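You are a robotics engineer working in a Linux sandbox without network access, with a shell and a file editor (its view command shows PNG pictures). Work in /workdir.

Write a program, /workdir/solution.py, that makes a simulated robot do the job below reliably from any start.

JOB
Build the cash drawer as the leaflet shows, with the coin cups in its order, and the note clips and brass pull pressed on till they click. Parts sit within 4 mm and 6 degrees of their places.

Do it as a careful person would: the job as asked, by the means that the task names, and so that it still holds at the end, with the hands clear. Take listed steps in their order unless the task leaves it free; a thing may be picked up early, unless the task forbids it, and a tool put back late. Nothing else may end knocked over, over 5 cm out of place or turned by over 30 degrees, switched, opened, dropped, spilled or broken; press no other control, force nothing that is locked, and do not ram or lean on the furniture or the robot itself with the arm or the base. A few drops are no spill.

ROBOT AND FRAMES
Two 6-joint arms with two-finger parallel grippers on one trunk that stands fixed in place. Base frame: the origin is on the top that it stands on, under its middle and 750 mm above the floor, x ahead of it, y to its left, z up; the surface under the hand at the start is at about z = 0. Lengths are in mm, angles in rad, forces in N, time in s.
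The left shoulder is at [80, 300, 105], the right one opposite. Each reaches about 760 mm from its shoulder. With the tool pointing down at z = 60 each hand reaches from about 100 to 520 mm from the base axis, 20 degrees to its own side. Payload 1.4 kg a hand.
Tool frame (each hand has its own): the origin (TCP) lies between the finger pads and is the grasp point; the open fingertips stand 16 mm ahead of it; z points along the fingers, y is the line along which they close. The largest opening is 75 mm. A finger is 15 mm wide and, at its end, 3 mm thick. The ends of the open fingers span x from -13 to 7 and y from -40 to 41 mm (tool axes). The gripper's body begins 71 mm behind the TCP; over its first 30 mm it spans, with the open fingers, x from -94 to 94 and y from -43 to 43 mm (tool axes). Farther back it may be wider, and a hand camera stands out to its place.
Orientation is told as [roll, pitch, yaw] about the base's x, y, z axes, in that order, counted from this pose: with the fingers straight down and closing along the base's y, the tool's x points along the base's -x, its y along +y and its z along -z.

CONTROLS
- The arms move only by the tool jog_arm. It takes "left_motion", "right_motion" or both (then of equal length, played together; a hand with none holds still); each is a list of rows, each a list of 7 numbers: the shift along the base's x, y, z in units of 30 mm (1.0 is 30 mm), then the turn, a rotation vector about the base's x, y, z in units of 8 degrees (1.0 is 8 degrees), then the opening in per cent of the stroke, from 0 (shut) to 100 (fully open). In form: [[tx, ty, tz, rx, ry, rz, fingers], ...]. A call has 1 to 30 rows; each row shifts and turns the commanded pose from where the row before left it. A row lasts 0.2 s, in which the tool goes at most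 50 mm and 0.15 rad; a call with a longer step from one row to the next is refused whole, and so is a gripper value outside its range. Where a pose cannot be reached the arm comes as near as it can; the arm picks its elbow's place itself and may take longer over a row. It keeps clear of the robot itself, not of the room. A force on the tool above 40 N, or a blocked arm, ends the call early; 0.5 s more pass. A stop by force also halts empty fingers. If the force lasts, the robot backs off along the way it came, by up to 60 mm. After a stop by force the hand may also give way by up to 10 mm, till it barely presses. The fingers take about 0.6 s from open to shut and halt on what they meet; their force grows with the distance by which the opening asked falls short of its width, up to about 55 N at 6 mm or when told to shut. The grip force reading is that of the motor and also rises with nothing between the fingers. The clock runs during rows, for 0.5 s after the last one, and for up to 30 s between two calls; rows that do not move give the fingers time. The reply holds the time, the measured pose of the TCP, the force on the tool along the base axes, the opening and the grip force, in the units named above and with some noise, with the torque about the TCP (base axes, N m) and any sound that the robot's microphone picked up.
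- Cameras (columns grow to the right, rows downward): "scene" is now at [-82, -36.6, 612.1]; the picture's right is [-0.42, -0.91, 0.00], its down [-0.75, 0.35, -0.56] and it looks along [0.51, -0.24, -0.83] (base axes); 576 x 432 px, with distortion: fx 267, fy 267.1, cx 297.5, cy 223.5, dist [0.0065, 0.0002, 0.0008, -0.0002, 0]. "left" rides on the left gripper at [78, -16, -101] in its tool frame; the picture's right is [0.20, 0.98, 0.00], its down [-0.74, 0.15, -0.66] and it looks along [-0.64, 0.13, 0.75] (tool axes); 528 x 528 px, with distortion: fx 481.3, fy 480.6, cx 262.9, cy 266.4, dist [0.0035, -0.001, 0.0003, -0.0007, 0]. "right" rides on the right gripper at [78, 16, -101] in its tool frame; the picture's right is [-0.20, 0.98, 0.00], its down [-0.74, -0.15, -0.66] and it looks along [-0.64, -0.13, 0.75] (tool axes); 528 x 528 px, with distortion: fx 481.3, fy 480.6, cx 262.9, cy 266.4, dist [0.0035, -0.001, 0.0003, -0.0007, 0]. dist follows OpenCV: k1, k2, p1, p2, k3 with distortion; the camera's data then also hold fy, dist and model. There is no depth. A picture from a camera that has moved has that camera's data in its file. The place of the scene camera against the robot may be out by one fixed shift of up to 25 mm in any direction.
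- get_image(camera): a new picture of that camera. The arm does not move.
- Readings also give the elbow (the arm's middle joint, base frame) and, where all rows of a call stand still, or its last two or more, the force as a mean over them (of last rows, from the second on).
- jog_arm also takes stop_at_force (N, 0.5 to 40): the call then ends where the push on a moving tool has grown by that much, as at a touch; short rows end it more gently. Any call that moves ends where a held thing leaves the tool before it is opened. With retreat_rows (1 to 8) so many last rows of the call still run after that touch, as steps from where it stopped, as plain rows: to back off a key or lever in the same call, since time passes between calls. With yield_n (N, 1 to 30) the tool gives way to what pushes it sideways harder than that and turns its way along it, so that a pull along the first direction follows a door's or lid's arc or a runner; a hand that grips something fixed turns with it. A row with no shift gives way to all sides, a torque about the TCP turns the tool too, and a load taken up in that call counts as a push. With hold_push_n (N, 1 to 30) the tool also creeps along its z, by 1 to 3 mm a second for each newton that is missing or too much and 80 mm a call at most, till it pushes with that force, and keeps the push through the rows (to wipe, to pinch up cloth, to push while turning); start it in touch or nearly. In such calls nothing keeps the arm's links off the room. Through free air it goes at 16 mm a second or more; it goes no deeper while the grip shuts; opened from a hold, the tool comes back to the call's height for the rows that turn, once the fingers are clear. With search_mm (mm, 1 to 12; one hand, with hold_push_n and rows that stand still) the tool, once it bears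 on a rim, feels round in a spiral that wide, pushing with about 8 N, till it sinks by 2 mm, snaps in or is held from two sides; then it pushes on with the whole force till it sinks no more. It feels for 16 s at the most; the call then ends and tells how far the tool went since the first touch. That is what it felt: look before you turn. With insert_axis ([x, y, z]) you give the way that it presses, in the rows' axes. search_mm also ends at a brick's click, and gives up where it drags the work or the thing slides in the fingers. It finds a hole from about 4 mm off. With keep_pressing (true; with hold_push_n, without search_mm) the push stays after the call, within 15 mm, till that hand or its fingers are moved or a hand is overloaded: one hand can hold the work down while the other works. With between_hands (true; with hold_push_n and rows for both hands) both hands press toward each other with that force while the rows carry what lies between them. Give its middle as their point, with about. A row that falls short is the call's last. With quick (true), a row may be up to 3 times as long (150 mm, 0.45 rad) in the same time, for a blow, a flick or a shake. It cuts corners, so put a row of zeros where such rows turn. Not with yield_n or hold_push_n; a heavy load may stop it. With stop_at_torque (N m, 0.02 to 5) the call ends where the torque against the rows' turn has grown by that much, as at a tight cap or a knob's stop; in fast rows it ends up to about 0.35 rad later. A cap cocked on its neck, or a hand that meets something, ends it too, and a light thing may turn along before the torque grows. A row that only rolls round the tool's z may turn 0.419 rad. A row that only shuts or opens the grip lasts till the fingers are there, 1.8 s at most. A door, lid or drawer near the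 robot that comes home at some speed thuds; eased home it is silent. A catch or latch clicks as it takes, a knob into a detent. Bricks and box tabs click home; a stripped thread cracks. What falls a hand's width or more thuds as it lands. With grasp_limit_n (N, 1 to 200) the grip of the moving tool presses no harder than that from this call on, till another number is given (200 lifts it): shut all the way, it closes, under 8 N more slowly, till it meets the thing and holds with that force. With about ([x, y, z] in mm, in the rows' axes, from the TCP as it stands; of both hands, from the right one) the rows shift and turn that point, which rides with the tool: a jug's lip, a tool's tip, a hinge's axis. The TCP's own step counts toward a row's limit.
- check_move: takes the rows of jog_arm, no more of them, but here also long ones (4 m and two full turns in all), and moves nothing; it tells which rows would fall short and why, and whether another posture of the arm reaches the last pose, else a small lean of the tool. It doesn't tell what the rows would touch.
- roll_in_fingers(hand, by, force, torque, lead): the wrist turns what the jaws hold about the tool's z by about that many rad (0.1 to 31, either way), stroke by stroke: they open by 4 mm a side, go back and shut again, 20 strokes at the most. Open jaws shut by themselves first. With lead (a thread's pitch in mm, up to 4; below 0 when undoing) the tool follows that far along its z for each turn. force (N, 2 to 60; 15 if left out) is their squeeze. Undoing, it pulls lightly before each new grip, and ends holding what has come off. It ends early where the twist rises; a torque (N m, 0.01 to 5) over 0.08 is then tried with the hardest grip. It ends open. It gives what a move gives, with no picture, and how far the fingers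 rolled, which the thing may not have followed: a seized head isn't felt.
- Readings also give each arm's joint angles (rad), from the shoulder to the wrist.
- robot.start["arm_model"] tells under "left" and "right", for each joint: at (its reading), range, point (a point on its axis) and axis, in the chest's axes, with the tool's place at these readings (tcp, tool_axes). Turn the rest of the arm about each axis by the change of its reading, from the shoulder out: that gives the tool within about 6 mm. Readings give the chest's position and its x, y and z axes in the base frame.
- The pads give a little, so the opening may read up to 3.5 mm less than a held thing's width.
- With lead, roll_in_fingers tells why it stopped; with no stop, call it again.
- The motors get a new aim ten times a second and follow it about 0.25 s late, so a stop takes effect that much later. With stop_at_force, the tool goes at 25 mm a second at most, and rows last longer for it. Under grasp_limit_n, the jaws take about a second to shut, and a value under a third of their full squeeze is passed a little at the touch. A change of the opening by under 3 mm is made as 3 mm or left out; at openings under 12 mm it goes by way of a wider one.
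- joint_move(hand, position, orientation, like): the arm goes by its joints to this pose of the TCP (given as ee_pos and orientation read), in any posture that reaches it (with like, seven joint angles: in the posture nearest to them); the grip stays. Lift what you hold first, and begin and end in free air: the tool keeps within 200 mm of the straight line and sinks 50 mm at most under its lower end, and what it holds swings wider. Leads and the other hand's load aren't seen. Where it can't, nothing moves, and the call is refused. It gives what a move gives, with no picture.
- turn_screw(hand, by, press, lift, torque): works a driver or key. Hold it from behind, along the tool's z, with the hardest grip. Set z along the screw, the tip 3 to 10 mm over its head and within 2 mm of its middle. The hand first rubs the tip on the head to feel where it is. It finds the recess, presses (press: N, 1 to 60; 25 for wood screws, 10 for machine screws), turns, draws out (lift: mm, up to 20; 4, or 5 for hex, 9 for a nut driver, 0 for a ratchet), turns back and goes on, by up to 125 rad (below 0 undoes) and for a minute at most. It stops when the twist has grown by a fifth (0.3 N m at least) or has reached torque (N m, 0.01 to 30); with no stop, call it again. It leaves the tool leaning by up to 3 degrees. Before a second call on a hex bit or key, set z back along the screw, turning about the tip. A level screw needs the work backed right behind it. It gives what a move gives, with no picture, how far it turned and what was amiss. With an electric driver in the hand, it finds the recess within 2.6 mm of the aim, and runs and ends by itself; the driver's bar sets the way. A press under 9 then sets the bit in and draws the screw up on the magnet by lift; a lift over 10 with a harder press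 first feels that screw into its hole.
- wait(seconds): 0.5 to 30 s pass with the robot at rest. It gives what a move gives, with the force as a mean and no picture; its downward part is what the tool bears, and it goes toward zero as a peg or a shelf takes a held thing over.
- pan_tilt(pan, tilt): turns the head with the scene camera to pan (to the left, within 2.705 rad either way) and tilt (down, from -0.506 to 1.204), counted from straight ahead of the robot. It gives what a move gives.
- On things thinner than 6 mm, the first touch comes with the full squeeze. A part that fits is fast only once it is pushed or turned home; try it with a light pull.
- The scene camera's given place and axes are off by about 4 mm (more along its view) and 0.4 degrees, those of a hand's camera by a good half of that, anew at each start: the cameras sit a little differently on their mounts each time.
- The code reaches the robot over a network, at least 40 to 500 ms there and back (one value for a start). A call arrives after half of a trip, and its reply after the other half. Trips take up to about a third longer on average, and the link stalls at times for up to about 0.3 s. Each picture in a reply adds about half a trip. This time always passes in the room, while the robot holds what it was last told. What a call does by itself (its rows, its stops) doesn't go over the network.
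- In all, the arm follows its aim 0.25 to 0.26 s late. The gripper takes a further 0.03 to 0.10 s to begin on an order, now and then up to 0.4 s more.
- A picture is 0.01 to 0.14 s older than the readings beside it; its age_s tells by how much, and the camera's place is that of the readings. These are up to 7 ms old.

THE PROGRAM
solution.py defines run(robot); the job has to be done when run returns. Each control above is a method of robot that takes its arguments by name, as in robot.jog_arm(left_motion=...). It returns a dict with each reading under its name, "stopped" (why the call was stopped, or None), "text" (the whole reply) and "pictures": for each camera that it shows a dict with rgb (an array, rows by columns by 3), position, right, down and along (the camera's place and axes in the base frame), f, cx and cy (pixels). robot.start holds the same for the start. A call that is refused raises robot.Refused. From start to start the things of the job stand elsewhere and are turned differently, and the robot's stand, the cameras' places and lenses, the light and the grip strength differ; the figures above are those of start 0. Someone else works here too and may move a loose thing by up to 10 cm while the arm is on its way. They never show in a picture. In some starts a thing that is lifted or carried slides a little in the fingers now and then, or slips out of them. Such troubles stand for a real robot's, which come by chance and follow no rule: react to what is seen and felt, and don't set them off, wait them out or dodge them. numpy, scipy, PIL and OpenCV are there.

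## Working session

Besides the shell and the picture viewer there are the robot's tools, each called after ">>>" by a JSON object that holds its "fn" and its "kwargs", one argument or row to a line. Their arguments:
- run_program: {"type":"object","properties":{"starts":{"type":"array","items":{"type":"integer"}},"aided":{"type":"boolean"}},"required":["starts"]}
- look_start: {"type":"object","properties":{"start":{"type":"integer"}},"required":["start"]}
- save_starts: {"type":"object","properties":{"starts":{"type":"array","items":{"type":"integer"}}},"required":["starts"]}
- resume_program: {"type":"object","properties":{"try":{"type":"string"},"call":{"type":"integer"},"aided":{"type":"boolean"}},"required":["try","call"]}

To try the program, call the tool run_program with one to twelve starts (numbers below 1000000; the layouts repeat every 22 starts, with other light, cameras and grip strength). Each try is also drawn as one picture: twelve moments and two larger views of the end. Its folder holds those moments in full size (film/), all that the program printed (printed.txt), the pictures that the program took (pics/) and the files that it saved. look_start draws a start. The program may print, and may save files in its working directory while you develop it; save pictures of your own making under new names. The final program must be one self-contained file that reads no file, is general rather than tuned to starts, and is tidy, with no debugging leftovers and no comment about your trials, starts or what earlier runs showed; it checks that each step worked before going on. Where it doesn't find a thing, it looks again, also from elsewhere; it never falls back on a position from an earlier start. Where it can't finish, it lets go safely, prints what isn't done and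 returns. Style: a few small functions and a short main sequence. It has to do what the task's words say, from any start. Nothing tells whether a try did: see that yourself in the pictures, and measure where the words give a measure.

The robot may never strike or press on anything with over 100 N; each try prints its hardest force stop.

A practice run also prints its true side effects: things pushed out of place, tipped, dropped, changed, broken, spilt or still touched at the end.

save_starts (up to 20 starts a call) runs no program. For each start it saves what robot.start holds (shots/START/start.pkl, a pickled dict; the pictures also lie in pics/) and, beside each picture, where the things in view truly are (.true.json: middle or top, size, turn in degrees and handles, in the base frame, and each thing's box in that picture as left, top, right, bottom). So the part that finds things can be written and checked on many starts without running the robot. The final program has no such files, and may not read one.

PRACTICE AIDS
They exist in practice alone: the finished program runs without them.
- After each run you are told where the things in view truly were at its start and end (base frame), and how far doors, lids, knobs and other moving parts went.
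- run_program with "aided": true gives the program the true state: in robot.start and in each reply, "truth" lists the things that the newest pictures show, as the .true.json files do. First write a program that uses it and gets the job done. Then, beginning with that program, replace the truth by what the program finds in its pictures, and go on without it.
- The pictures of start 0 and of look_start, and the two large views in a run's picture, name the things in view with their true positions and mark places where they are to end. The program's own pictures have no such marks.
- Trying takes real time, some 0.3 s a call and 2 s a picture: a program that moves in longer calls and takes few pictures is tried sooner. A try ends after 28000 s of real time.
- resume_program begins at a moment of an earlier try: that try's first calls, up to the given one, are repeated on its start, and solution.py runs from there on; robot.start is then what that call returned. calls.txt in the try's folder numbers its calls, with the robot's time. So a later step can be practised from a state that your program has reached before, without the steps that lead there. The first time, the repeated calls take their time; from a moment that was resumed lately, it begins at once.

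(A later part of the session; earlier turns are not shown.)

```bash
cd /workdir && grep -c "out of reach" runs/030_start8/log.txt; grep -n "out of reach" runs/030_start8/log.txt | cut -c1-220 | head -5; awk '/LEG oak front/{c++} c==1' runs/030_start8/log.txt | grep -v "^  fit" | head -42 | cut -c1-150
```

```text
1
1431:   [1247] right hand out of reach, approached as far as the arm can: row 20 (row 20: joint 6 at its end (1 is at the shoulder); short by 9.0 mm and 0.035 rad)
LEG oak front  right grasp 20 tilt 0 skew 0 -> home tilt 0 1s
 hold [415] width 17.8 (0.3 -0.7 -0.3 | -0.02 -0.14 0.03)
   in hand [417] (-0.4 0.0 0.1 | -0.60 -0.35 -0.21) off (215.4 -345.4 27.9 | 0.47 0.70 0.09)
   in hand [420] (-0.4 0.0 0.2 | -0.55 -0.40 -0.25) off (1.0 -2.1 72.4 | -0.36 -0.18 0.02)
   in hand [422] (-0.4 0.0 0.2 | -0.55 -0.47 -0.24) off (0.9 -0.4 63.7 | 0.04 -0.19 -0.10)
  [424] aim -0.3 0.3 47 (-0.4 -1.0 54.1 | 0.01 -0.26 -0.23) F 4 4 11
   in hand [425] (-0.5 0.0 0.4 | -0.57 -1.13 -0.16) off (-0.9 -1.0 54.0 | 0.57 -0.22 -0.16)
   in hand [427] (-0.5 0.0 0.4 | -0.44 -1.18 -0.18) off (-0.4 -2.0 54.6 | 0.65 -0.30 -0.20)
   blocked at 56.5 (-0.4 -1.7 54.3 | 0.78 -0.26 -0.16)
  [428] aim -0.0 0.0 62 (-1.7 -2.6 59.5 | 0.04 0.19 0.03) F -3 -4 -6
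  [430] aim -0.0 0.2 45 (0.3 -0.2 53.5 | 0.12 -0.16 -0.17) F 1 3 11
   in hand [431] (-0.5 0.0 0.5 | -0.25 -1.78 -0.17) off (0.2 -0.8 54.1 | 0.57 -0.45 -0.26)
   in hand [433] (-0.4 0.0 0.4 | -0.19 -1.73 -0.13) off (0.5 -1.7 54.8 | 0.59 -0.44 -0.39)
   blocked at 56.5 (0.6 -1.4 54.4 | 0.75 -0.41 -0.34)
  [434] aim -1.1 0.0 62 (-2.3 -3.4 59.4 | -0.05 0.22 -0.16) F -2 -3 -5
  [436] aim -1.2 0.1 44 (-1.4 -0.9 53.7 | -0.03 -0.29 -0.29) F 2 5 12
   in hand [437] (-0.5 0.0 0.7 | -0.26 -2.87 -0.11) off (-1.4 -1.5 53.9 | 0.80 -0.29 -0.31)
   in hand [439] (-0.5 0.0 0.8 | -0.48 -2.79 -0.05) off (-1.1 -2.7 54.5 | 0.70 -0.02 -0.54)
   blocked at 56.5 (-1.1 -2.5 54.3 | 0.80 0.01 -0.51)
  [440] aim -0.0 -1.1 61 (-2.3 -3.1 60.2 | -0.00 0.53 -0.17) F -2 -3 -6
  [443] aim -0.2 -0.3 42 (0.2 -1.4 53.3 | 0.03 -0.39 -0.06) F 2 3 12
   in hand [444] (-0.3 0.0 0.8 | -0.17 -3.66 -0.08) off (1.0 -2.9 54.0 | 0.62 -0.88 -0.23)
   in hand [446] (-0.3 0.0 0.7 | -0.10 -3.71 -0.08) off (1.1 -3.5 54.8 | 0.66 -0.89 -0.22)
   blocked at 56.8 (1.1 -3.2 54.4 | 0.82 -0.86 -0.17)
  [447] aim 0.0 1.1 62 (0.8 -1.8 59.7 | -0.18 -0.02 -0.08) F -3 -4 -5
  [449] aim 0.3 1.4 42 (0.7 -0.6 45.6 | -0.16 -0.00 0.16) F 1 2 8
   in hand [450] (0.0 0.0 1.3 | -0.17 -7.13 0.04) off (0.4 -1.3 45.5 | 2.98 0.05 -0.13)
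   in hand [452] (0.0 0.0 1.4 | -0.47 -7.90 0.03) off (0.3 -1.6 46.1 | 3.79 0.44 -0.15)
   blocked at 56.7 (0.3 -1.6 46.1 | 3.79 0.44 -0.15)
  [453] aim 1.1 -0.8 62 (1.4 -3.3 59.5 | 0.03 0.27 -0.40) F -2 -4 -5
  [455] aim 1.2 -0.7 41 (3.1 -2.0 53.2 | 0.53 -0.39 -0.62) F 2 6 16
   in hand [456] (0.1 0.0 1.2 | -0.15 -8.26 -0.09) off (2.8 -2.6 54.0 | 0.70 -0.76 -0.25)
   in hand [458] (0.1 0.0 1.2 | -0.08 -8.22 -0.11) off (3.0 -3.6 54.9 | 0.59 -0.83 -0.37)
   blocked at 56.8 (3.0 -3.3 54.4 | 0.82 -0.78 -0.31)
  [459] aim -1.1 -1.9 62 (-1.4 -4.9 60.2 | -0.02 -0.04 -0.04) F -2 -4 -6
  [461] aim -1.4 -1.2 41 (0.1 -2.9 53.0 | 0.26 -0.90 -0.13) F 1 4 13
   in hand [462] (0.1 0.0 1.3 | -0.09 -9.04 -0.11) off (-0.0 -4.1 53.7 | 0.68 -0.93 -0.29)
   in hand [464] (0.2 0.0 1.2 | -0.06 -9.04 -0.08) off (0.8 -5.7 54.7 | 0.66 -0.83 -0.57)
   blocked at 56.8 (0.8 -5.5 54.3 | 0.85 -0.79 -0.52)
  [465] aim -1.1 0.3 62 (-0.9 -2.2 60.7 | -0.09 -0.02 -0.27) F -3 -4 -5
  [467] aim -1.5 0.6 41 (0.4 -0.5 53.1 | 0.17 -0.93 -0.45) F 2 7 14
   in hand [468] (0.3 0.0 1.3 | -0.06 -9.77 -0.05) off (0.2 -1.3 53.9 | 0.60 -1.01 -0.49)
```

```bash
cd /workdir && awk '/LEG divider/{c++} c==2' runs/030_start18/log.txt | grep -v "^  fit\|in hand" | awk '/LEG oak/{exit} {print}' | grep "blocked\|aim" | awk '/aim/{l=$0} /blocked/{print substr(l,1,28), $0}' | cut -c1-100; awk '/LEG oak front/{c++} c==1' runs/030_start18/log.txt | grep "blocked\|aim" | awk '/aim/{l=$0} /blocked/{print substr(l,1,28), $0}' | head -24 | cut -c1-100
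```

```text
  [305] aim 0.1 -0.2 5 (-0.2    blocked at 19.0 (-0.4 0.7 16.4 | 0.07 -1.54 0.15)
  [314] aim 0.4 -0.4 4 (-0.9    blocked at 18.4 (-0.8 0.9 16.3 | 0.09 -1.22 0.43)
  [323] aim 0.2 -0.4 4 (-0.6    blocked at 19.3 (-1.2 1.1 16.2 | -0.01 -1.79 0.48)
  [331] aim 0.8 -0.5 4 (-1.2    blocked at 18.1 (-1.6 1.2 16.1 | 0.06 -1.18 0.52)
  [337] aim 0.4 -0.3 6 (-0.5    blocked at 16.7 (-0.7 1.2 16.2 | -0.27 -0.30 0.51)
  [343] aim -0.8 -0.2 4 (-2.    blocked at 17.2 (-3.4 1.1 16.4 | -0.08 0.50 0.35)
  [350] aim -0.5 -1.5 3 (-0.    blocked at 17.1 (-1.3 0.3 16.3 | 0.08 0.44 0.31)
  [355] aim 0.1 1.0 2 (0.5 0    blocked at 17.2 (-0.4 0.6 16.3 | 0.08 0.55 0.03)
  [360] aim 1.5 0.1 1 (1.3 -    blocked at 19.2 (-0.5 0.3 16.3 | 0.05 1.74 -0.13)
  [366] aim -1.0 -1.3 3 (-0.    blocked at 18.6 (-0.8 0.5 16.5 | 0.15 -1.27 0.45)
  [372] aim -0.8 1.4 3 (-0.6    blocked at 17.8 (-0.2 1.4 16.4 | 0.05 0.80 -0.30)
  [378] aim 1.2 -1.4 2 (1.4     blocked at 19.2 (-0.4 0.5 16.3 | 0.02 1.68 0.03)
  [384] aim 1.6 1.1 3 (0.7 1    blocked at 18.6 (-0.1 0.7 16.5 | -0.02 1.28 -0.14)
  [390] aim -2.3 0.2 3 (-0.8    blocked at 16.8 (-2.5 0.7 16.4 | 0.17 0.23 -0.05)
  [395] aim 0.4 -2.9 1 (-0.5    blocked at 17.4 (-1.3 0.3 16.3 | 0.38 0.63 0.25)
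  [401] aim 0.4 2.4 1 (-0.3     blocked at 16.9 (-1.0 1.1 16.4 | 0.01 0.29 -0.33)
  [408] aim 3.1 0.2 1 (-0.4     blocked at 18.4 (-1.2 0.8 16.4 | -0.01 1.19 0.11)
  [414] aim -1.8 -1.2 2 (-2.    blocked at 17.6 (-2.8 0.8 16.4 | 0.19 0.71 0.07)
  [419] aim -2.1 1.0 2 (-1.3    blocked at 18.5 (-1.9 1.1 16.4 | 0.16 1.23 -0.25)
  [425] aim -1.4 -2.7 3 (-0.    blocked at 18.1 (-0.8 0.2 16.5 | 0.08 0.93 0.39)
  [430] aim -1.1 2.5 2 (-1.4    blocked at 17.4 (-2.1 1.2 16.5 | -0.08 0.53 -0.22)
  [436] aim 1.3 -2.8 1 (0.6     blocked at 17.1 (0.5 1.0 16.3 | 0.08 -0.50 0.43)
  [443] aim 1.4 1.9 1 (0.2 2    blocked at 16.5 (-1.2 1.6 16.4 | -0.08 -0.00 -0.00)
  [450] aim 3.1 -1.3 0 (-0.3    blocked at 18.2 (-1.2 0.9 16.4 | -0.06 1.09 0.48)
  [472] aim 0.3 -0.3 5 (-0.6    blocked at 17.1 (-1.0 0.9 16.4 | 0.01 0.42 0.14)
  [478] aim 0.3 -0.3 5 (-0.1    blocked at 18.9 (-1.2 0.8 16.4 | -0.07 1.46 0.09)
  [484] aim -1.5 -0.4 6 (-0.    blocked at 17.1 (-1.0 0.9 16.5 | 0.02 0.37 0.21)
  [490] aim -0.0 -1.3 3 (-0.    blocked at 16.9 (-1.3 0.5 16.4 | 0.08 0.32 0.37)
  [496] aim 0.2 0.7 2 (-0.5     blocked at 18.1 (-1.3 1.1 16.4 | 0.02 1.02 -0.12)
  [503] aim 1.8 0.2 2 (-0.8     blocked at 18.1 (-1.5 0.8 16.4 | -0.06 1.00 0.03)
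  [508] aim -0.8 -1.3 2 (-0.    blocked at 19.3 (-1.3 0.9 16.5 | 0.01 1.66 -0.07)
  [513] aim -1.5 1.1 3 (-0.4    blocked at 18.2 (-0.7 0.6 16.4 | 0.10 1.06 -0.19)
  [518] aim 1.6 -1.1 2 (0.1     blocked at 18.2 (-0.5 0.2 16.4 | -0.06 1.06 0.13)
  [523] aim 1.7 0.9 2 (0.1 1    blocked at 17.2 (-0.3 0.8 16.5 | 0.22 -0.37 0.23)
  [528] aim -2.8 0.1 1 (-0.7    blocked at 17.1 (-1.4 0.8 16.5 | 0.27 0.36 0.13)
  [533] aim -0.1 -2.5 1 (0.5    blocked at 17.9 (-1.0 -0.0 16.4 | 0.21 0.90 0.46)
  [540] aim 0.2 2.6 2 (-0.0     blocked at 17.1 (-0.2 0.9 16.5 | -0.25 0.36 -0.17)
  [546] aim 2.6 -0.1 1 (0.7     blocked at 18.0 (-1.1 1.0 16.4 | -0.05 0.92 0.21)
  [552] aim -2.4 -1.4 2 (-1.    blocked at 16.5 (-2.6 0.6 16.4 | 0.05 0.05 0.30)
  [557] aim -2.5 1.1 1 (-0.9    blocked at 18.7 (-0.3 0.8 16.5 | 0.20 -1.30 0.20)
  [566] aim -1.8 -3.1 5 (0.1    blocked at 17.5 (-0.2 0.3 16.5 | 0.32 0.60 0.64)
  [573] aim -0.8 -3.1 5 (-0.    blocked at 20.0 (-2.5 0.5 16.4 | 0.31 2.12 0.21)
  [581] aim -2.5 -3.1 6 (-1.    blocked at 18.4 (-1.9 -0.0 16.5 | 0.49 1.13 0.43)
  [588] aim -2.3 -3.1 6 (-1.    blocked at 17.0 (-1.2 -0.1 16.5 | 0.62 -0.24 0.57)
  [595] aim -3.0 -2.8 4 (-3.    blocked at 17.4 (-4.2 -0.2 16.5 | 0.46 0.53 0.72)
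  [602] aim -2.1 -4.2 3 (-1.    blocked at 16.8 (-1.8 0.3 16.6 | 0.55 0.10 0.58)
  [608] aim -2.0 -1.7 2 (-1.    blocked at 18.7 (-1.4 0.7 16.5 | 0.61 1.31 -0.03)
  [619] aim -2.0 -3.1 -9 (0.    blocked at 4.3 (0.4 0.2 1.3 | 0.51 -1.75 0.26)
  [655] aim -0.0 0.5 44 (-0.    blocked at 55.8 (-0.7 -0.6 53.9 | 0.63 -0.44 -0.26)
  [660] aim -0.1 -0.2 44 (-0    blocked at 56.3 (-0.3 -0.1 53.9 | 0.84 -0.33 -0.25)
  [667] aim -1.2 -0.1 43 (-0    blocked at 56.0 (-1.3 -0.3 54.0 | 0.71 0.29 0.00)
  [674] aim -0.8 -1.6 42 (0.    blocked at 55.9 (0.0 -1.0 54.0 | 0.67 -0.55 -0.38)
  [681] aim -0.9 0.2 41 (2.2    blocked at 55.8 (1.8 3.2 53.9 | 0.59 -1.48 0.30)
  [688] aim 0.2 -0.9 40 (3.3    blocked at 56.1 (2.9 -0.4 54.0 | 0.66 -1.34 -0.01)
  [695] aim -2.0 -2.0 40 (2.    blocked at 56.1 (2.6 2.2 54.0 | 0.67 -1.55 0.19)
  [702] aim -2.0 0.2 40 (3.0    blocked at 55.7 (3.0 5.2 53.9 | 0.58 -1.28 0.25)
  [709] aim 0.2 -2.0 40 (4.7    blocked at 56.3 (4.5 3.3 54.0 | 0.75 -1.43 0.01)
  [716] aim 0.2 0.2 40 (4.4     blocked at 56.0 (4.7 4.7 54.0 | 0.66 -1.27 0.27)
  [723] aim -3.1 -0.9 40 (0.    blocked at 55.5 (0.4 2.9 53.9 | 0.49 -1.70 -0.03)
  [730] aim -0.9 -3.1 39 (4.    blocked at 55.7 (4.0 2.7 54.0 | 0.52 -1.72 0.32)
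  [737] aim -0.9 1.3 40 (3.5    blocked at 56.0 (3.9 5.8 54.0 | 0.62 -1.52 -0.31)
  [744] aim 1.3 -0.9 40 (6.0    blocked at 55.7 (6.0 4.5 53.9 | 0.59 -1.30 0.16)
  [751] aim -3.1 -2.0 40 (1.    blocked at 55.4 (1.7 3.0 53.9 | 0.47 -1.60 0.35)
  [758] aim -3.1 0.2 39 (0.6    blocked at 55.3 (0.8 4.0 53.9 | 0.43 -1.45 -0.10)
  [765] aim -2.0 -3.1 39 (2.    blocked at 55.6 (1.9 2.8 54.0 | 0.49 -1.63 0.42)
  [772] aim -2.0 1.3 40 (2.9    blocked at 55.4 (3.4 6.1 53.9 | 0.46 -1.65 0.49)
  [779] aim 0.2 -3.1 39 (4.2    blocked at 56.1 (4.1 2.4 54.0 | 0.66 -1.43 0.30)
  [786] aim 0.2 1.3 40 (5.5     blocked at 56.0 (5.8 5.7 54.0 | 0.59 -1.97 0.11)
  [793] aim 1.3 -2.0 40 (5.5    blocked at 55.5 (5.4 3.5 54.0 | 0.47 -1.39 0.55)
  [809] aim -0.9 -0.9 44 (3.    blocked at 55.3 (3.2 3.1 53.9 | 0.44 -1.01 0.36)
  [816] aim -0.9 -0.9 43 (2.    blocked at 55.2 (2.1 2.5 53.9 | 0.40 -1.13 0.31)
  [823] aim -2.0 -0.9 42 (3.    blocked at 55.6 (3.5 4.5 53.9 | 0.50 -1.55 0.29)
```

```bash
cd /workdir && awk '/\[674\] aim/{f=1} f{print; n++} n>22{exit}' runs/030_start18/log.txt | cut -c1-200; grep -n "^   \[" runs/030_start18/log.txt | grep -v heard | cut -c1-250 | head; grep -l "search_mm" *.py old -r | head; grep -rn "joint_move" --include=*.py . | head -5 | cut -c1-200
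```

```text
  [674] aim -0.8 -1.6 42 (0.0 -1.2 53.2 | -0.83 -0.63 -0.35) F 2 6 12
  fit 675 cam 0.3mm 0.10deg 0.2s jig 0.85/3, case 0.64/12, back bo 0.39/1, cross r 0.81/52, divider 0.79/41, divider 0.79/28, green c 0.19/1, note cl 0.84/16
  fit 675 cam 0.0mm 0.00deg 0.2s oak fro 0.84/68 d0.3/1.3
   in hand [675] (0.4 0.0 -1.6 | -0.13 -6.37 -0.01) off (0.3 -1.1 53.5 | 0.45 -0.59 -0.45)
  fit 677 cam 0.3mm 0.09deg 0.2s jig 0.87/1, case 0.62/12, back bo 0.40/1, cross r 0.81/52, divider 0.79/41, divider 0.80/27, green c 0.36/2, note cl 0.80/17
  fit 677 cam 0.0mm 0.00deg 0.2s oak fro 0.85/69
   in hand [677] (0.3 0.0 -1.5 | -0.24 -6.76 -0.04) off (0.0 -1.0 53.9 | 0.70 -0.55 -0.38)
   blocked at 55.9 (0.0 -1.0 54.0 | 0.67 -0.55 -0.38)
  [678] aim -0.0 1.1 61 (4.4 5.9 57.6 | 0.69 -0.44 0.09) F -3 -5 -4
  [681] aim -0.9 0.2 41 (2.2 3.9 53.3 | -0.02 -1.15 -0.09) F 2 7 14
  fit 682 cam 0.4mm 0.19deg 0.2s jig 0.85/19, case 0.84/11, cross r 0.81/52, divider 0.78/43, divider 0.79/47, note cl 0.75/13
  fit 682 cam 0.0mm 0.00deg 0.2s oak fro 0.86/73 d0.2/0.6
   in hand [682] (0.5 0.0 -1.7 | -0.07 -7.35 -0.05) off (2.0 4.4 53.6 | 0.60 -1.29 0.17)
  fit 684 cam 0.2mm 0.10deg 0.3s jig 0.81/19, case 0.66/11, back bo 0.40/2, cross r 0.82/51, divider 0.77/43, divider 0.77/48, note cl 0.72/14
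  fit 684 cam 0.0mm 0.00deg 0.2s oak fro 0.85/72
   in hand [684] (0.5 0.0 -1.7 | -0.01 -7.77 -0.06) off (1.8 3.3 53.9 | 0.66 -1.47 0.31)
   blocked at 55.8 (1.8 3.2 53.9 | 0.59 -1.48 0.30)
  [685] aim 1.1 0.0 61 (6.3 7.0 56.6 | 0.77 -1.11 0.07) F -6 -2 -5
  [688] aim 0.2 -0.9 40 (3.3 -1.1 53.5 | -1.36 -1.35 0.14) F 1 5 13
  fit 689 cam 0.3mm 0.06deg 0.4s jig 0.86/13, case 0.61/7, back bo 0.70/2, cross r 0.80/51, divider 0.83/40, divider 0.80/50, green c 0.58/8, note cl 0.80/10
  fit 689 cam 0.0mm 0.00deg 0.4s oak fro 0.86/71 d0.3/1.5
   in hand [689] (0.6 0.0 -1.7 | -0.14 -9.20 0.07) off (3.2 -0.6 53.7 | 0.18 -1.32 -0.02)
  fit 691 cam 0.1mm 0.10deg 0.2s jig 0.86/15, case 0.54/7, back bo 0.85/2, cross r 0.80/51, divider 0.83/39, divider 0.80/50, green c 0.65/6, note cl 0.74/11
1599:   [1295] left hand out of reach, approached as far as the arm can: row 2 (row 2: the arm would meet the robot's body; short by 4.0 mm and 0.0 rad)
1606:   [1309] left hand out of reach, approached as far as the arm can: row 3 (row 3: joint 4 at its end (1 is at the shoulder); short by 9.0 mm and 0.035 rad)
1624:   [1323] left hand out of reach, approached as far as the arm can: row 7 (row 7: joint 4 at its end (1 is at the shoulder); short by 21.0 mm and 0.087 rad)
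1629:   [1324] left hand out of reach, approached as far as the arm can: row 1 (row 1: joint 4 at its end (1 is at the shoulder); short by 40.0 mm and 0.07 rad)
1834:   [1612] left hand out of reach, approached as far as the arm can: row 2 (row 2: joint 4 at its end (1 is at the shoulder); short by 4.0 mm and 0.0 rad)
1864:   [1637] left hand out of reach, approached as far as the arm can: row 2 (row 2: joint 4 at its end (1 is at the shoulder); short by 15.0 mm and 0.105 rad) / stops so far: 1, the hardest at 48 N / stopped in row 3 (left hand): the force on the 
1867:   [1638] stops so far: 1, the hardest at 48 N
1871:   [1640] stops so far: 1, the hardest at 48 N
1872:   [1641] stops so far: 1, the hardest at 48 N
1877:   [1644] stops so far: 1, the hardest at 48 N
x5.py
./x5.py:9:        o=r['right_orientation']; r=w.robot.joint_move(hand='right',position=r['right_ee_pos'],orientation=o); a.read(r)
./runs/004_start3/solution.py:10:        r=robot.joint_move(hand=h,position=P,orientation=e)
./runs/008_start3/solution.py:16:    H.r=robot.joint_move(hand='right',position=list(p),orientation=list(o)); H.path([q0]*4); rec('jm')
./runs/007_start3/solution.py:16:    H.r=robot.joint_move(hand='right',position=list(p),orientation=list(o)); H.path([q0]*4); rec('jm')
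./runs/007_start0/solution.py:16:    H.r=robot.joint_move(hand='right',position=list(p),orientation=list(o)); H.path([q0]*4); rec('jm')
```

```bash
cd /workdir; ls; wc -l src/*.py; cat src/a_geometry.py src/b_parts.py
```

```text
__pycache__
ba.py
bfit.py
build.py
data.py
dev.py
ex.py
fake.py
geo.py
kin.py
lag.py
lg.sh
mfit.py
mont.py
old
ortho.py
ov.py
pics
runs
rv.py
shots
sol.py
solution.py
src
start0
sub.py
t1.py
t10.py
t2.py
t3.py
t4.py
t5.py
t6.py
t7.py
t8.py
t9.py
tmp
vis.py
why.py
x1.py
x2.py
x3.py
x4.py
x5.py
x6.py
x7.py
x8.py
  140 src/a_geometry.py
  155 src/b_parts.py
  293 src/c_arm.py
  254 src/d_vision.py
  188 src/e_world.py
  311 src/f_finding.py
  180 src/g_planning.py
  230 src/h_handling.py
   97 src/i_main.py
 1848 total
"""Builds the cash drawer of the leaflet with two arms.

Every thing is a solid model whose edges are matched to the camera pictures. One Kalman filter
holds the places of all things, the cameras and the errors of the arms. Lengths are in mm.
"""
import itertools
import re
from contextlib import suppress
from functools import lru_cache
from types import SimpleNamespace

import cv2
import numpy as np
from scipy.optimize import linear_sum_assignment
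from scipy.spatial import ConvexHull
from scipy.spatial.transform import Rotation


class Trouble(Exception):
    """A step did not work."""


class Stopped(Trouble):
    """The robot ended a move early."""


# ---------------------------------------------------------------- poses and solids

def pose(x=0, y=0, z=0, roll=0, pitch=0, yaw=0):
    """A 4x4 pose from a place and angles in degrees."""
    T = np.eye(4)
    T[:3, :3] = Rotation.from_euler('xyz', [roll, pitch, yaw], degrees=True).as_matrix()
    T[:3, 3] = x, y, z
    return T


def from_twist(twist):
    """Poses from shifts and rotation vectors."""
    twist = np.array(twist, float)
    T = np.broadcast_to(np.eye(4), twist.shape[:-1] + (4, 4)).copy()
    T[..., :3, :3] = Rotation.from_rotvec(twist[..., 3:]).as_matrix()
    T[..., :3, 3] = twist[..., :3]
    return T


def to_twist(T):
    return np.r_[T[:3, 3], Rotation.from_matrix(T[:3, :3]).as_rotvec()]


def inv(T):
    return np.linalg.inv(T)


def turn_between(T, other):
    """The angle between two poses, in degrees."""
    return np.degrees(norm(to_twist(inv(T) @ other)[3:]))


def apply(T, points):
    return np.asarray(points, float) @ np.swapaxes(T[..., :3, :3], -1, -2) + T[..., None, :3, 3]


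def skew(v):
    return np.cross(np.eye(3), v)


def adjoint(T):
    R = T[:3, :3]
    return np.block([[R, skew(T[:3, 3]) @ R], [np.zeros((3, 3)), R]])


def norm(v):
    return np.linalg.norm(v, axis=-1)


def box(x0, x1, y0, y1, z0, z1):
    return np.array(list(itertools.product((x0, x1), (y0, y1), (z0, z1))), float)


def rod(a, b, radius, sides=8):
    a, b = np.array(a, float), np.array(b, float)
    u, v = np.linalg.svd([b - a])[2][1:]
    turn = np.arange(sides)[:, None] * 2 * np.pi / sides
    ring = radius * (u * np.cos(turn) + v * np.sin(turn))
    return np.r_[a + ring, b + ring]


def mirrored(*solids):
    return [np.array(solid) * [1, side, 1] for solid in solids for side in (1, -1)]


class Shape:
    """A union of convex solids, with flat marks drawn on it."""

    def __init__(self, solids, marks=()):
        self.solids = [np.array(corners, float) for corners in solids]
        self.planes, edges = [], []
        for corners in self.solids:
            planes = ConvexHull(corners).equations
            planes = planes[np.unique(planes.round(3) + 0.0, axis=0, return_index=True)[1]]
            on = (np.abs(corners @ planes[:, :3].T + planes[:, 3]) < 0.02).astype(int)
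            self.planes.append(planes)
            edges += list(corners[np.argwhere(np.triu(on @ on.T, 1) >= 2)])
        self.solid_edges = len(edges)
        for mark in marks:
            edges += list(np.stack([mark, np.roll(mark, 1, axis=0)], axis=1))
        self.edges = np.array(edges, float)
        self.corners = np.vstack(self.solids)
        self.middle = (self.corners.min(0) + self.corners.max(0)) / 2
        self.radius = norm(self.corners - self.middle).max()
        self.skins = {}

    def edge_pieces(self, step):
        """Middles and half-lengths of pieces of the edges, and the edge that each is on."""
        start, run = self.edges[:, 0], self.edges[:, 1] - self.edges[:, 0]
        count = np.maximum(1, np.round(norm(run) / step)).astype(int)
        edge = np.repeat(np.arange(len(count)), count)
        share = (np.concatenate([np.arange(n) for n in count]) + 0.5) / count[edge]
        return start[edge] + run[edge] * share[:, None], (run / count[:, None])[edge] / 2, edge

    def gap(self, points, far=30.0):
        """Distance of points from the shape, negative inside it and at most `far`."""
        gaps = np.full(points.shape[:-1], far)
        near = (np.abs(points - self.middle) < np.ptp(self.corners, axis=0) / 2 + far).all(-1)
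        if near.any():
            gaps[near] = np.min([(planes[:, :3] @ points[near].T + planes[:, 3:]).max(0) for planes in self.planes], 0)
        return np.minimum(gaps, far)

    def skin(self, step):
        """Points all over the surface, about a step apart."""
        if step not in self.skins:
            points = [self.corners]
            for corners in self.solids:
                for a, b, c in corners[ConvexHull(corners).simplices]:
                    n = int(max(norm([a - b, b - c, c - a])) / step * 1.5) + 1
                    i, j = np.nonzero(np.add.outer(np.arange(n + 1), np.arange(n + 1)) <= n)
                    points.append(a + np.outer(i / n, b - a) + np.outer(j / n, c - a))
            points = np.vstack(points)
            self.skins[step] = points[np.unique(np.floor(points / step), axis=0, return_index=True)[1]]
        return self.skins[step]


# ---------------------------------------------------------------- the things of the job
# In each thing's own frame x points to the drawer's back, y to its left and z up.

def case_shape():
    def tail(z, x, neck, wide):
        return [[-103.5, 141 + s * neck, z] for s in (1, -1)] + [[x, 141 + s * wide, z] for s in (1, -1)]
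    return Shape([box(-103.5, 111.5, -140, 140, 0, 8)] + mirrored(
        box(-103.5, 111.5, 140, 147, 0, 60), box(-103.5, -45.8, 135, 140, 8, 60),
        box(-39.2, 86.65, 135, 140, 8, 60), box(99.35, 111.5, 135, 140, 8, 60),
        tail(0, -111.5, 4, 6) + tail(56, -111.5, 4, 6), tail(56, -111.5, 4, 6) + tail(60, -108.4, 2.4, 4.4)))


def rack_shape():
    teeth = (-112, -94), (-86, -56), (-48, -18), (-10, 21), (35, 70), (90, 112.5)
    return Shape([box(-112, 112.5, -94, 94, 0, 6)] + mirrored(*(box(*tooth, 71, 85, 6, 16.8) for tooth in teeth)))


def back_shape():
    holes = [box(-3.15, 3.15, y - 3.15, y + 3.15, 26, 26)[[0, 2, 6, 4]] for y in (-92, 0, 92)]
    return Shape([box(-2.1, 6, -139, 139, -26, 26), box(-6, -2.1, -42.7, 42.7, -26, 26)]
                 + mirrored(box(-6, -2.1, 49.3, 139, -26, 26)), holes)


def rail_shape():
    return Shape([box(-3, 3, -139, 139, -17, -0.5), box(-3, 3, -42.5, 42.5, -0.5, 17)]
                 + mirrored(box(-3, 3, 49.5, 139, -0.5, 17)))


def divider_shape():
    crest = [[x, y, z] for x, z in ((-28, 11), (96.5, 11), (96.5, 23), (-12, 23)) for y in (-3, 3)]
    return Shape([box(-96.5, -39.55, -3, 3, -23, -5.7), box(-32.45, 96.5, -3, 3, -23, -5.7),
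                  box(-96.5, 96.5, -3, 3, -5.7, 11), crest])


def front_shape():
    sockets = [box(9, 9, y - 4.5, y + 4.5, -35, 19)[[0, 1, 3, 2]] for y in (-141, 141)]
    keyhole = rod([-9, 0, 0], [-10, 0, 0], 9, 12)[:12]
    return Shape([box(-9, 9, -158, 158, -35, 30)] + mirrored(box(-9, 9, 25.7, 158, 30, 35)), sockets + [keyhole])


def cup_shape():
    def ring(a, b, cut, z):
        half = np.array([[a, b - cut, z], [a - cut, b, z], [cut - a, b, z], [-a, b - cut, z]])
        return np.r_[half, half * [-1, -1, 1]]
    rings = [ring(28, 21, 3, 30), ring(26, 19, 2, 30), ring(26.7, 19, 3, 0), ring(24.7, 17, 2, 0)]
    walls = [np.vstack([r[[i - 1, i]] for r in rings]) for i in range(8)]
    return Shape(walls + [np.r_[rings[3], ring(24.7, 17, 2, 2)], box(25, 28, -14.2, 14.2, 30, 54)])


def clip_shape():
    head = np.r_[box(-6.5, 6.5, -12, 12, 1.5, 17.1), box(-5.6, 5.6, -12.9, 12.9, 1.5, 17.1), box(-5.6, 5.6, -12, 12, 0.6, 18)]
    peg = np.r_[box(-2.9, 2.9, -2.9, 2.9, -7.3, 0.6), box(-1.5, 1.5, -1.5, 1.5, -10.4, -10.4)[::2]]
    wire = [-6.5, 9.1, 8.2], [-21.1, 9.1, 7.3], [-81.7, 9.1, -46.1]
    return Shape([head, peg, rod([-81.7, -12.8, -46.1], [-81.7, 12.8, -46.1], 3.9, 12)]
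                 + mirrored(rod(*wire[:2], 0.8, 4), rod(*wire[1:], 0.8, 4)))


def pull_shape():
    return Shape([box(-11.6, 11.6, -25, 25, 0, 2.2), box(9.2, 11.6, -25, 25, -16.3, 0),
                  box(-11.6, -9.2, -25, 25, -14.1, 0), box(-24, -9.2, -25, 25, -16.3, -14.1)])


def leaflet_shape():
    cells = [box(0, 0, y, y + 102, z, z + 89) for y in (-204, -102, 0, 102) for z in (96, 185)]
    cells += [box(0, 0, y, y + 204, 7, 96) for y in (-204, 0)]
    return Shape([apply(LEAFLET_FACE, box(0, 2, -213.5, 213.5, 0, 304))], [apply(LEAFLET_FACE, c[[0, 1, 3, 2]]) for c in cells])


@lru_cache(maxsize=None)
def finger_shape(opening, grow=0.0):
    def section(z, x0, x1, inner, outer):
        return [[x, opening / 2 + y, z] for x in (x0 - grow, x1 + grow) for y in (inner - grow / 4, outer + grow)]
    cuts = [section(15.5 + grow, -5, 5.6, 0, 2.6), section(-14.5, -26, 6, 0, 7.2),
            section(-36, -50, 6.2, 1.2, 16), section(-51, -95, 6.3, 2, 21.5), section(-70, -95, 6.3, 2, 24)]
    slider = box(-95, 10, -opening / 2 - 25, opening / 2 + 25, -80, -65)
    return Shape(mirrored(*(a + b for a, b in zip(cuts, cuts[1:]))) + [slider])


def grasps(place, width, tilts, shifts=(0,), back=0, cost=0.0, seats=True, shut=0):
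    """Grasps that close along the y of `place` and come down its z, tilted about y, shifted along x and drawn back.

    seats: whether the part can be fitted with them; shut: the opening asked, which sets the squeeze.
    """
    return [SimpleNamespace(pose=place @ pose(shift, pitch=tilt) @ pose(z=back, yaw=flip) @ TOOL_DOWN, width=width,
                            cost=cost + (shift / 25) ** 2, seats=seats, shut=shut)
            for tilt in tilts for shift in shifts for flip in (0, 180)]


def side_grasps(places, width, depth, shifts=(0,), shut=0):
    """Grasps for a part that has fallen over, with the fingertips going `depth` past each place."""
    backs = {tilt: 15.5 + (5.6 * abs(np.sin(np.radians(tilt))) - depth) / np.cos(np.radians(tilt)) for tilt in range(-30, 31, 15)}
    return [grasp for place in places for tilt, back in backs.items()
            for grasp in grasps(place, width, [tilt], shifts, back, seats=False, shut=shut)]


def both_sides(place):
    return [place @ side for side in ON_SIDES]


class Kind:
    """A sort of thing.

    rests: the ways it can lie on the table, the upright one first; propped: ways it may lie on something.
    stops: the heights over its place at which it meets the drawer when off its line.
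    lumps: the solids that bear its colour, if not all.
    """

    def __init__(self, shape, weight=0.0, holds=(), rests=(), stops=(0,), propped=(), lumps=(), clicks=False):
        self.shape, self.weight, self.grasps, self.stops, self.entry, self.clicks = shape, weight, holds, stops, stops[0], clicks
        self.rests, self.propped = [pose(z=-apply(rest, shape.corners)[:, 2].min()) @ rest for rest in rests], list(propped)
        self.lumps = [shape.solids[k] for k in lumps] or [shape.corners]
        self.painted = Shape([shape.solids[k] for k in lumps] or shape.solids)


TOOL_DOWN = pose(pitch=180)
LEAFLET_FACE = pose(pitch=32.3)
LEANS = range(-24, 25, 8)
UPRIGHT, ON_SIDES, ON_ENDS = [pose()], [pose(roll=90), pose(roll=-90)], [pose(pitch=90), pose(pitch=-90)]
JIG = Kind(Shape([box(112.8, 127.8, -69.5, 69.5, 0, 11.5), box(-119.5, -104.5, -69.5, 69.5, 0, 5.4)]
                 + mirrored(box(-68.3, 68.3, 148.1, 163.1, 0, 11.5))))
CASE = Kind(case_shape())
RACK = Kind(rack_shape())
HOLDER = Kind(Shape([box(-7, 7, -70, 70, 0, 51), box(-58, -42, -134.5, -79.5, 0, 30)]))
LEAFLET = Kind(leaflet_shape())
BACK = Kind(back_shape(), 1.1,
            grasps(pose(z=12, yaw=90), 12, LEANS, (-20, 0, 20)) + side_grasps(both_sides(pose(yaw=90)), 52, 4, (-20, 20)),
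            UPRIGHT + ON_ENDS, [52])
RAIL = Kind(rail_shape(), 0.35,
            grasps(pose(z=6, yaw=90), 6, LEANS, (-20, 0, 20)) + side_grasps(both_sides(pose(yaw=90)), 34, 2.3, (-20, 20)),
            UPRIGHT + ON_ENDS, [52])
DIVIDER = Kind(divider_shape(), 0.3, grasps(pose(-16, z=10), 6, LEANS, (0, 8)) + side_grasps(both_sides(pose(28)), 46, 2.3),
               UPRIGHT + ON_SIDES, [52, 16.5])
FRONT = Kind(front_shape(), 2.7,
             grasps(pose(z=16, yaw=90), 18, LEANS, (-15, 0, 15)) + side_grasps(both_sides(pose(z=-2.5, yaw=90)), 65, 6, (-17, 17)),
             UPRIGHT + ON_ENDS, [54])
CUP = Kind(cup_shape(), 0.15,
           grasps(pose(26.5, z=52, yaw=90), 3, LEANS) + side_grasps(both_sides(pose(z=12, pitch=90)), 55, 0, shut=51)
           + side_grasps([pose(z=12, pitch=pitch) for pitch in (90, 180, -90)], 40, 2, shut=36),
           UPRIGHT + ON_SIDES + ON_ENDS + [pose(pitch=204)], [68])
CLIP = Kind(clip_shape(), 0.15,
            grasps(pose(z=19), 25.6, range(-40, 33, 8)) + side_grasps(both_sides(pose(-81.7, 0, -46.1, pitch=-41)), 7.8, 7),
            [pose(pitch=25.7)] + ON_SIDES + [pose(pitch=219)], [10.4], [pose(z=50)], lumps=(0, 2), clicks=True)
PULL = Kind(pull_shape(), 0.4,
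            grasps(pose(z=5, yaw=90), 23.2, range(-40, 41, 8), (-12, 0, 12)) + grasps(pose(-5, z=4), 50, LEANS, cost=2)
            + side_grasps([pose(-8, z=-5, pitch=180), pose(z=-3, pitch=-90)], 50, 6) + side_grasps(both_sides(pose(z=-3, pitch=90)), 23.2, -16),
            UPRIGHT + ON_ENDS[:1] + [pose(pitch=180), pose(pitch=-53)] + ON_SIDES, [21.3, 16.3], [pose(z=32)], clicks=True)

HAND = Shape([box(-95, 12, -44, 44, -101, -71), rod([-44, 0, -101], [-44, 0, -190], 40), box(68, 104, -34, 34, -128, -92),
              box(-10, 68, -24, 24, -145, -105)])
DRAWER = Shape([box(-140, 128, -165, 165, 0, 76)])
STAND = Shape([rod([0, 0, 0], [0, 0, 25], 55), rod([0, 0, 0], [-135, 0, 560], 30)] + mirrored(box(22, 98, 196, 404, 0, 3)))
BENCHES = Shape([box(158, 600, 62, 1200, 70, 101), box(240, 600, 62, 1200, 0, 190),
                 box(100, 155, 420, 1200, 0, 44), box(62, 155, 390, 1200, 0, 18)])
```

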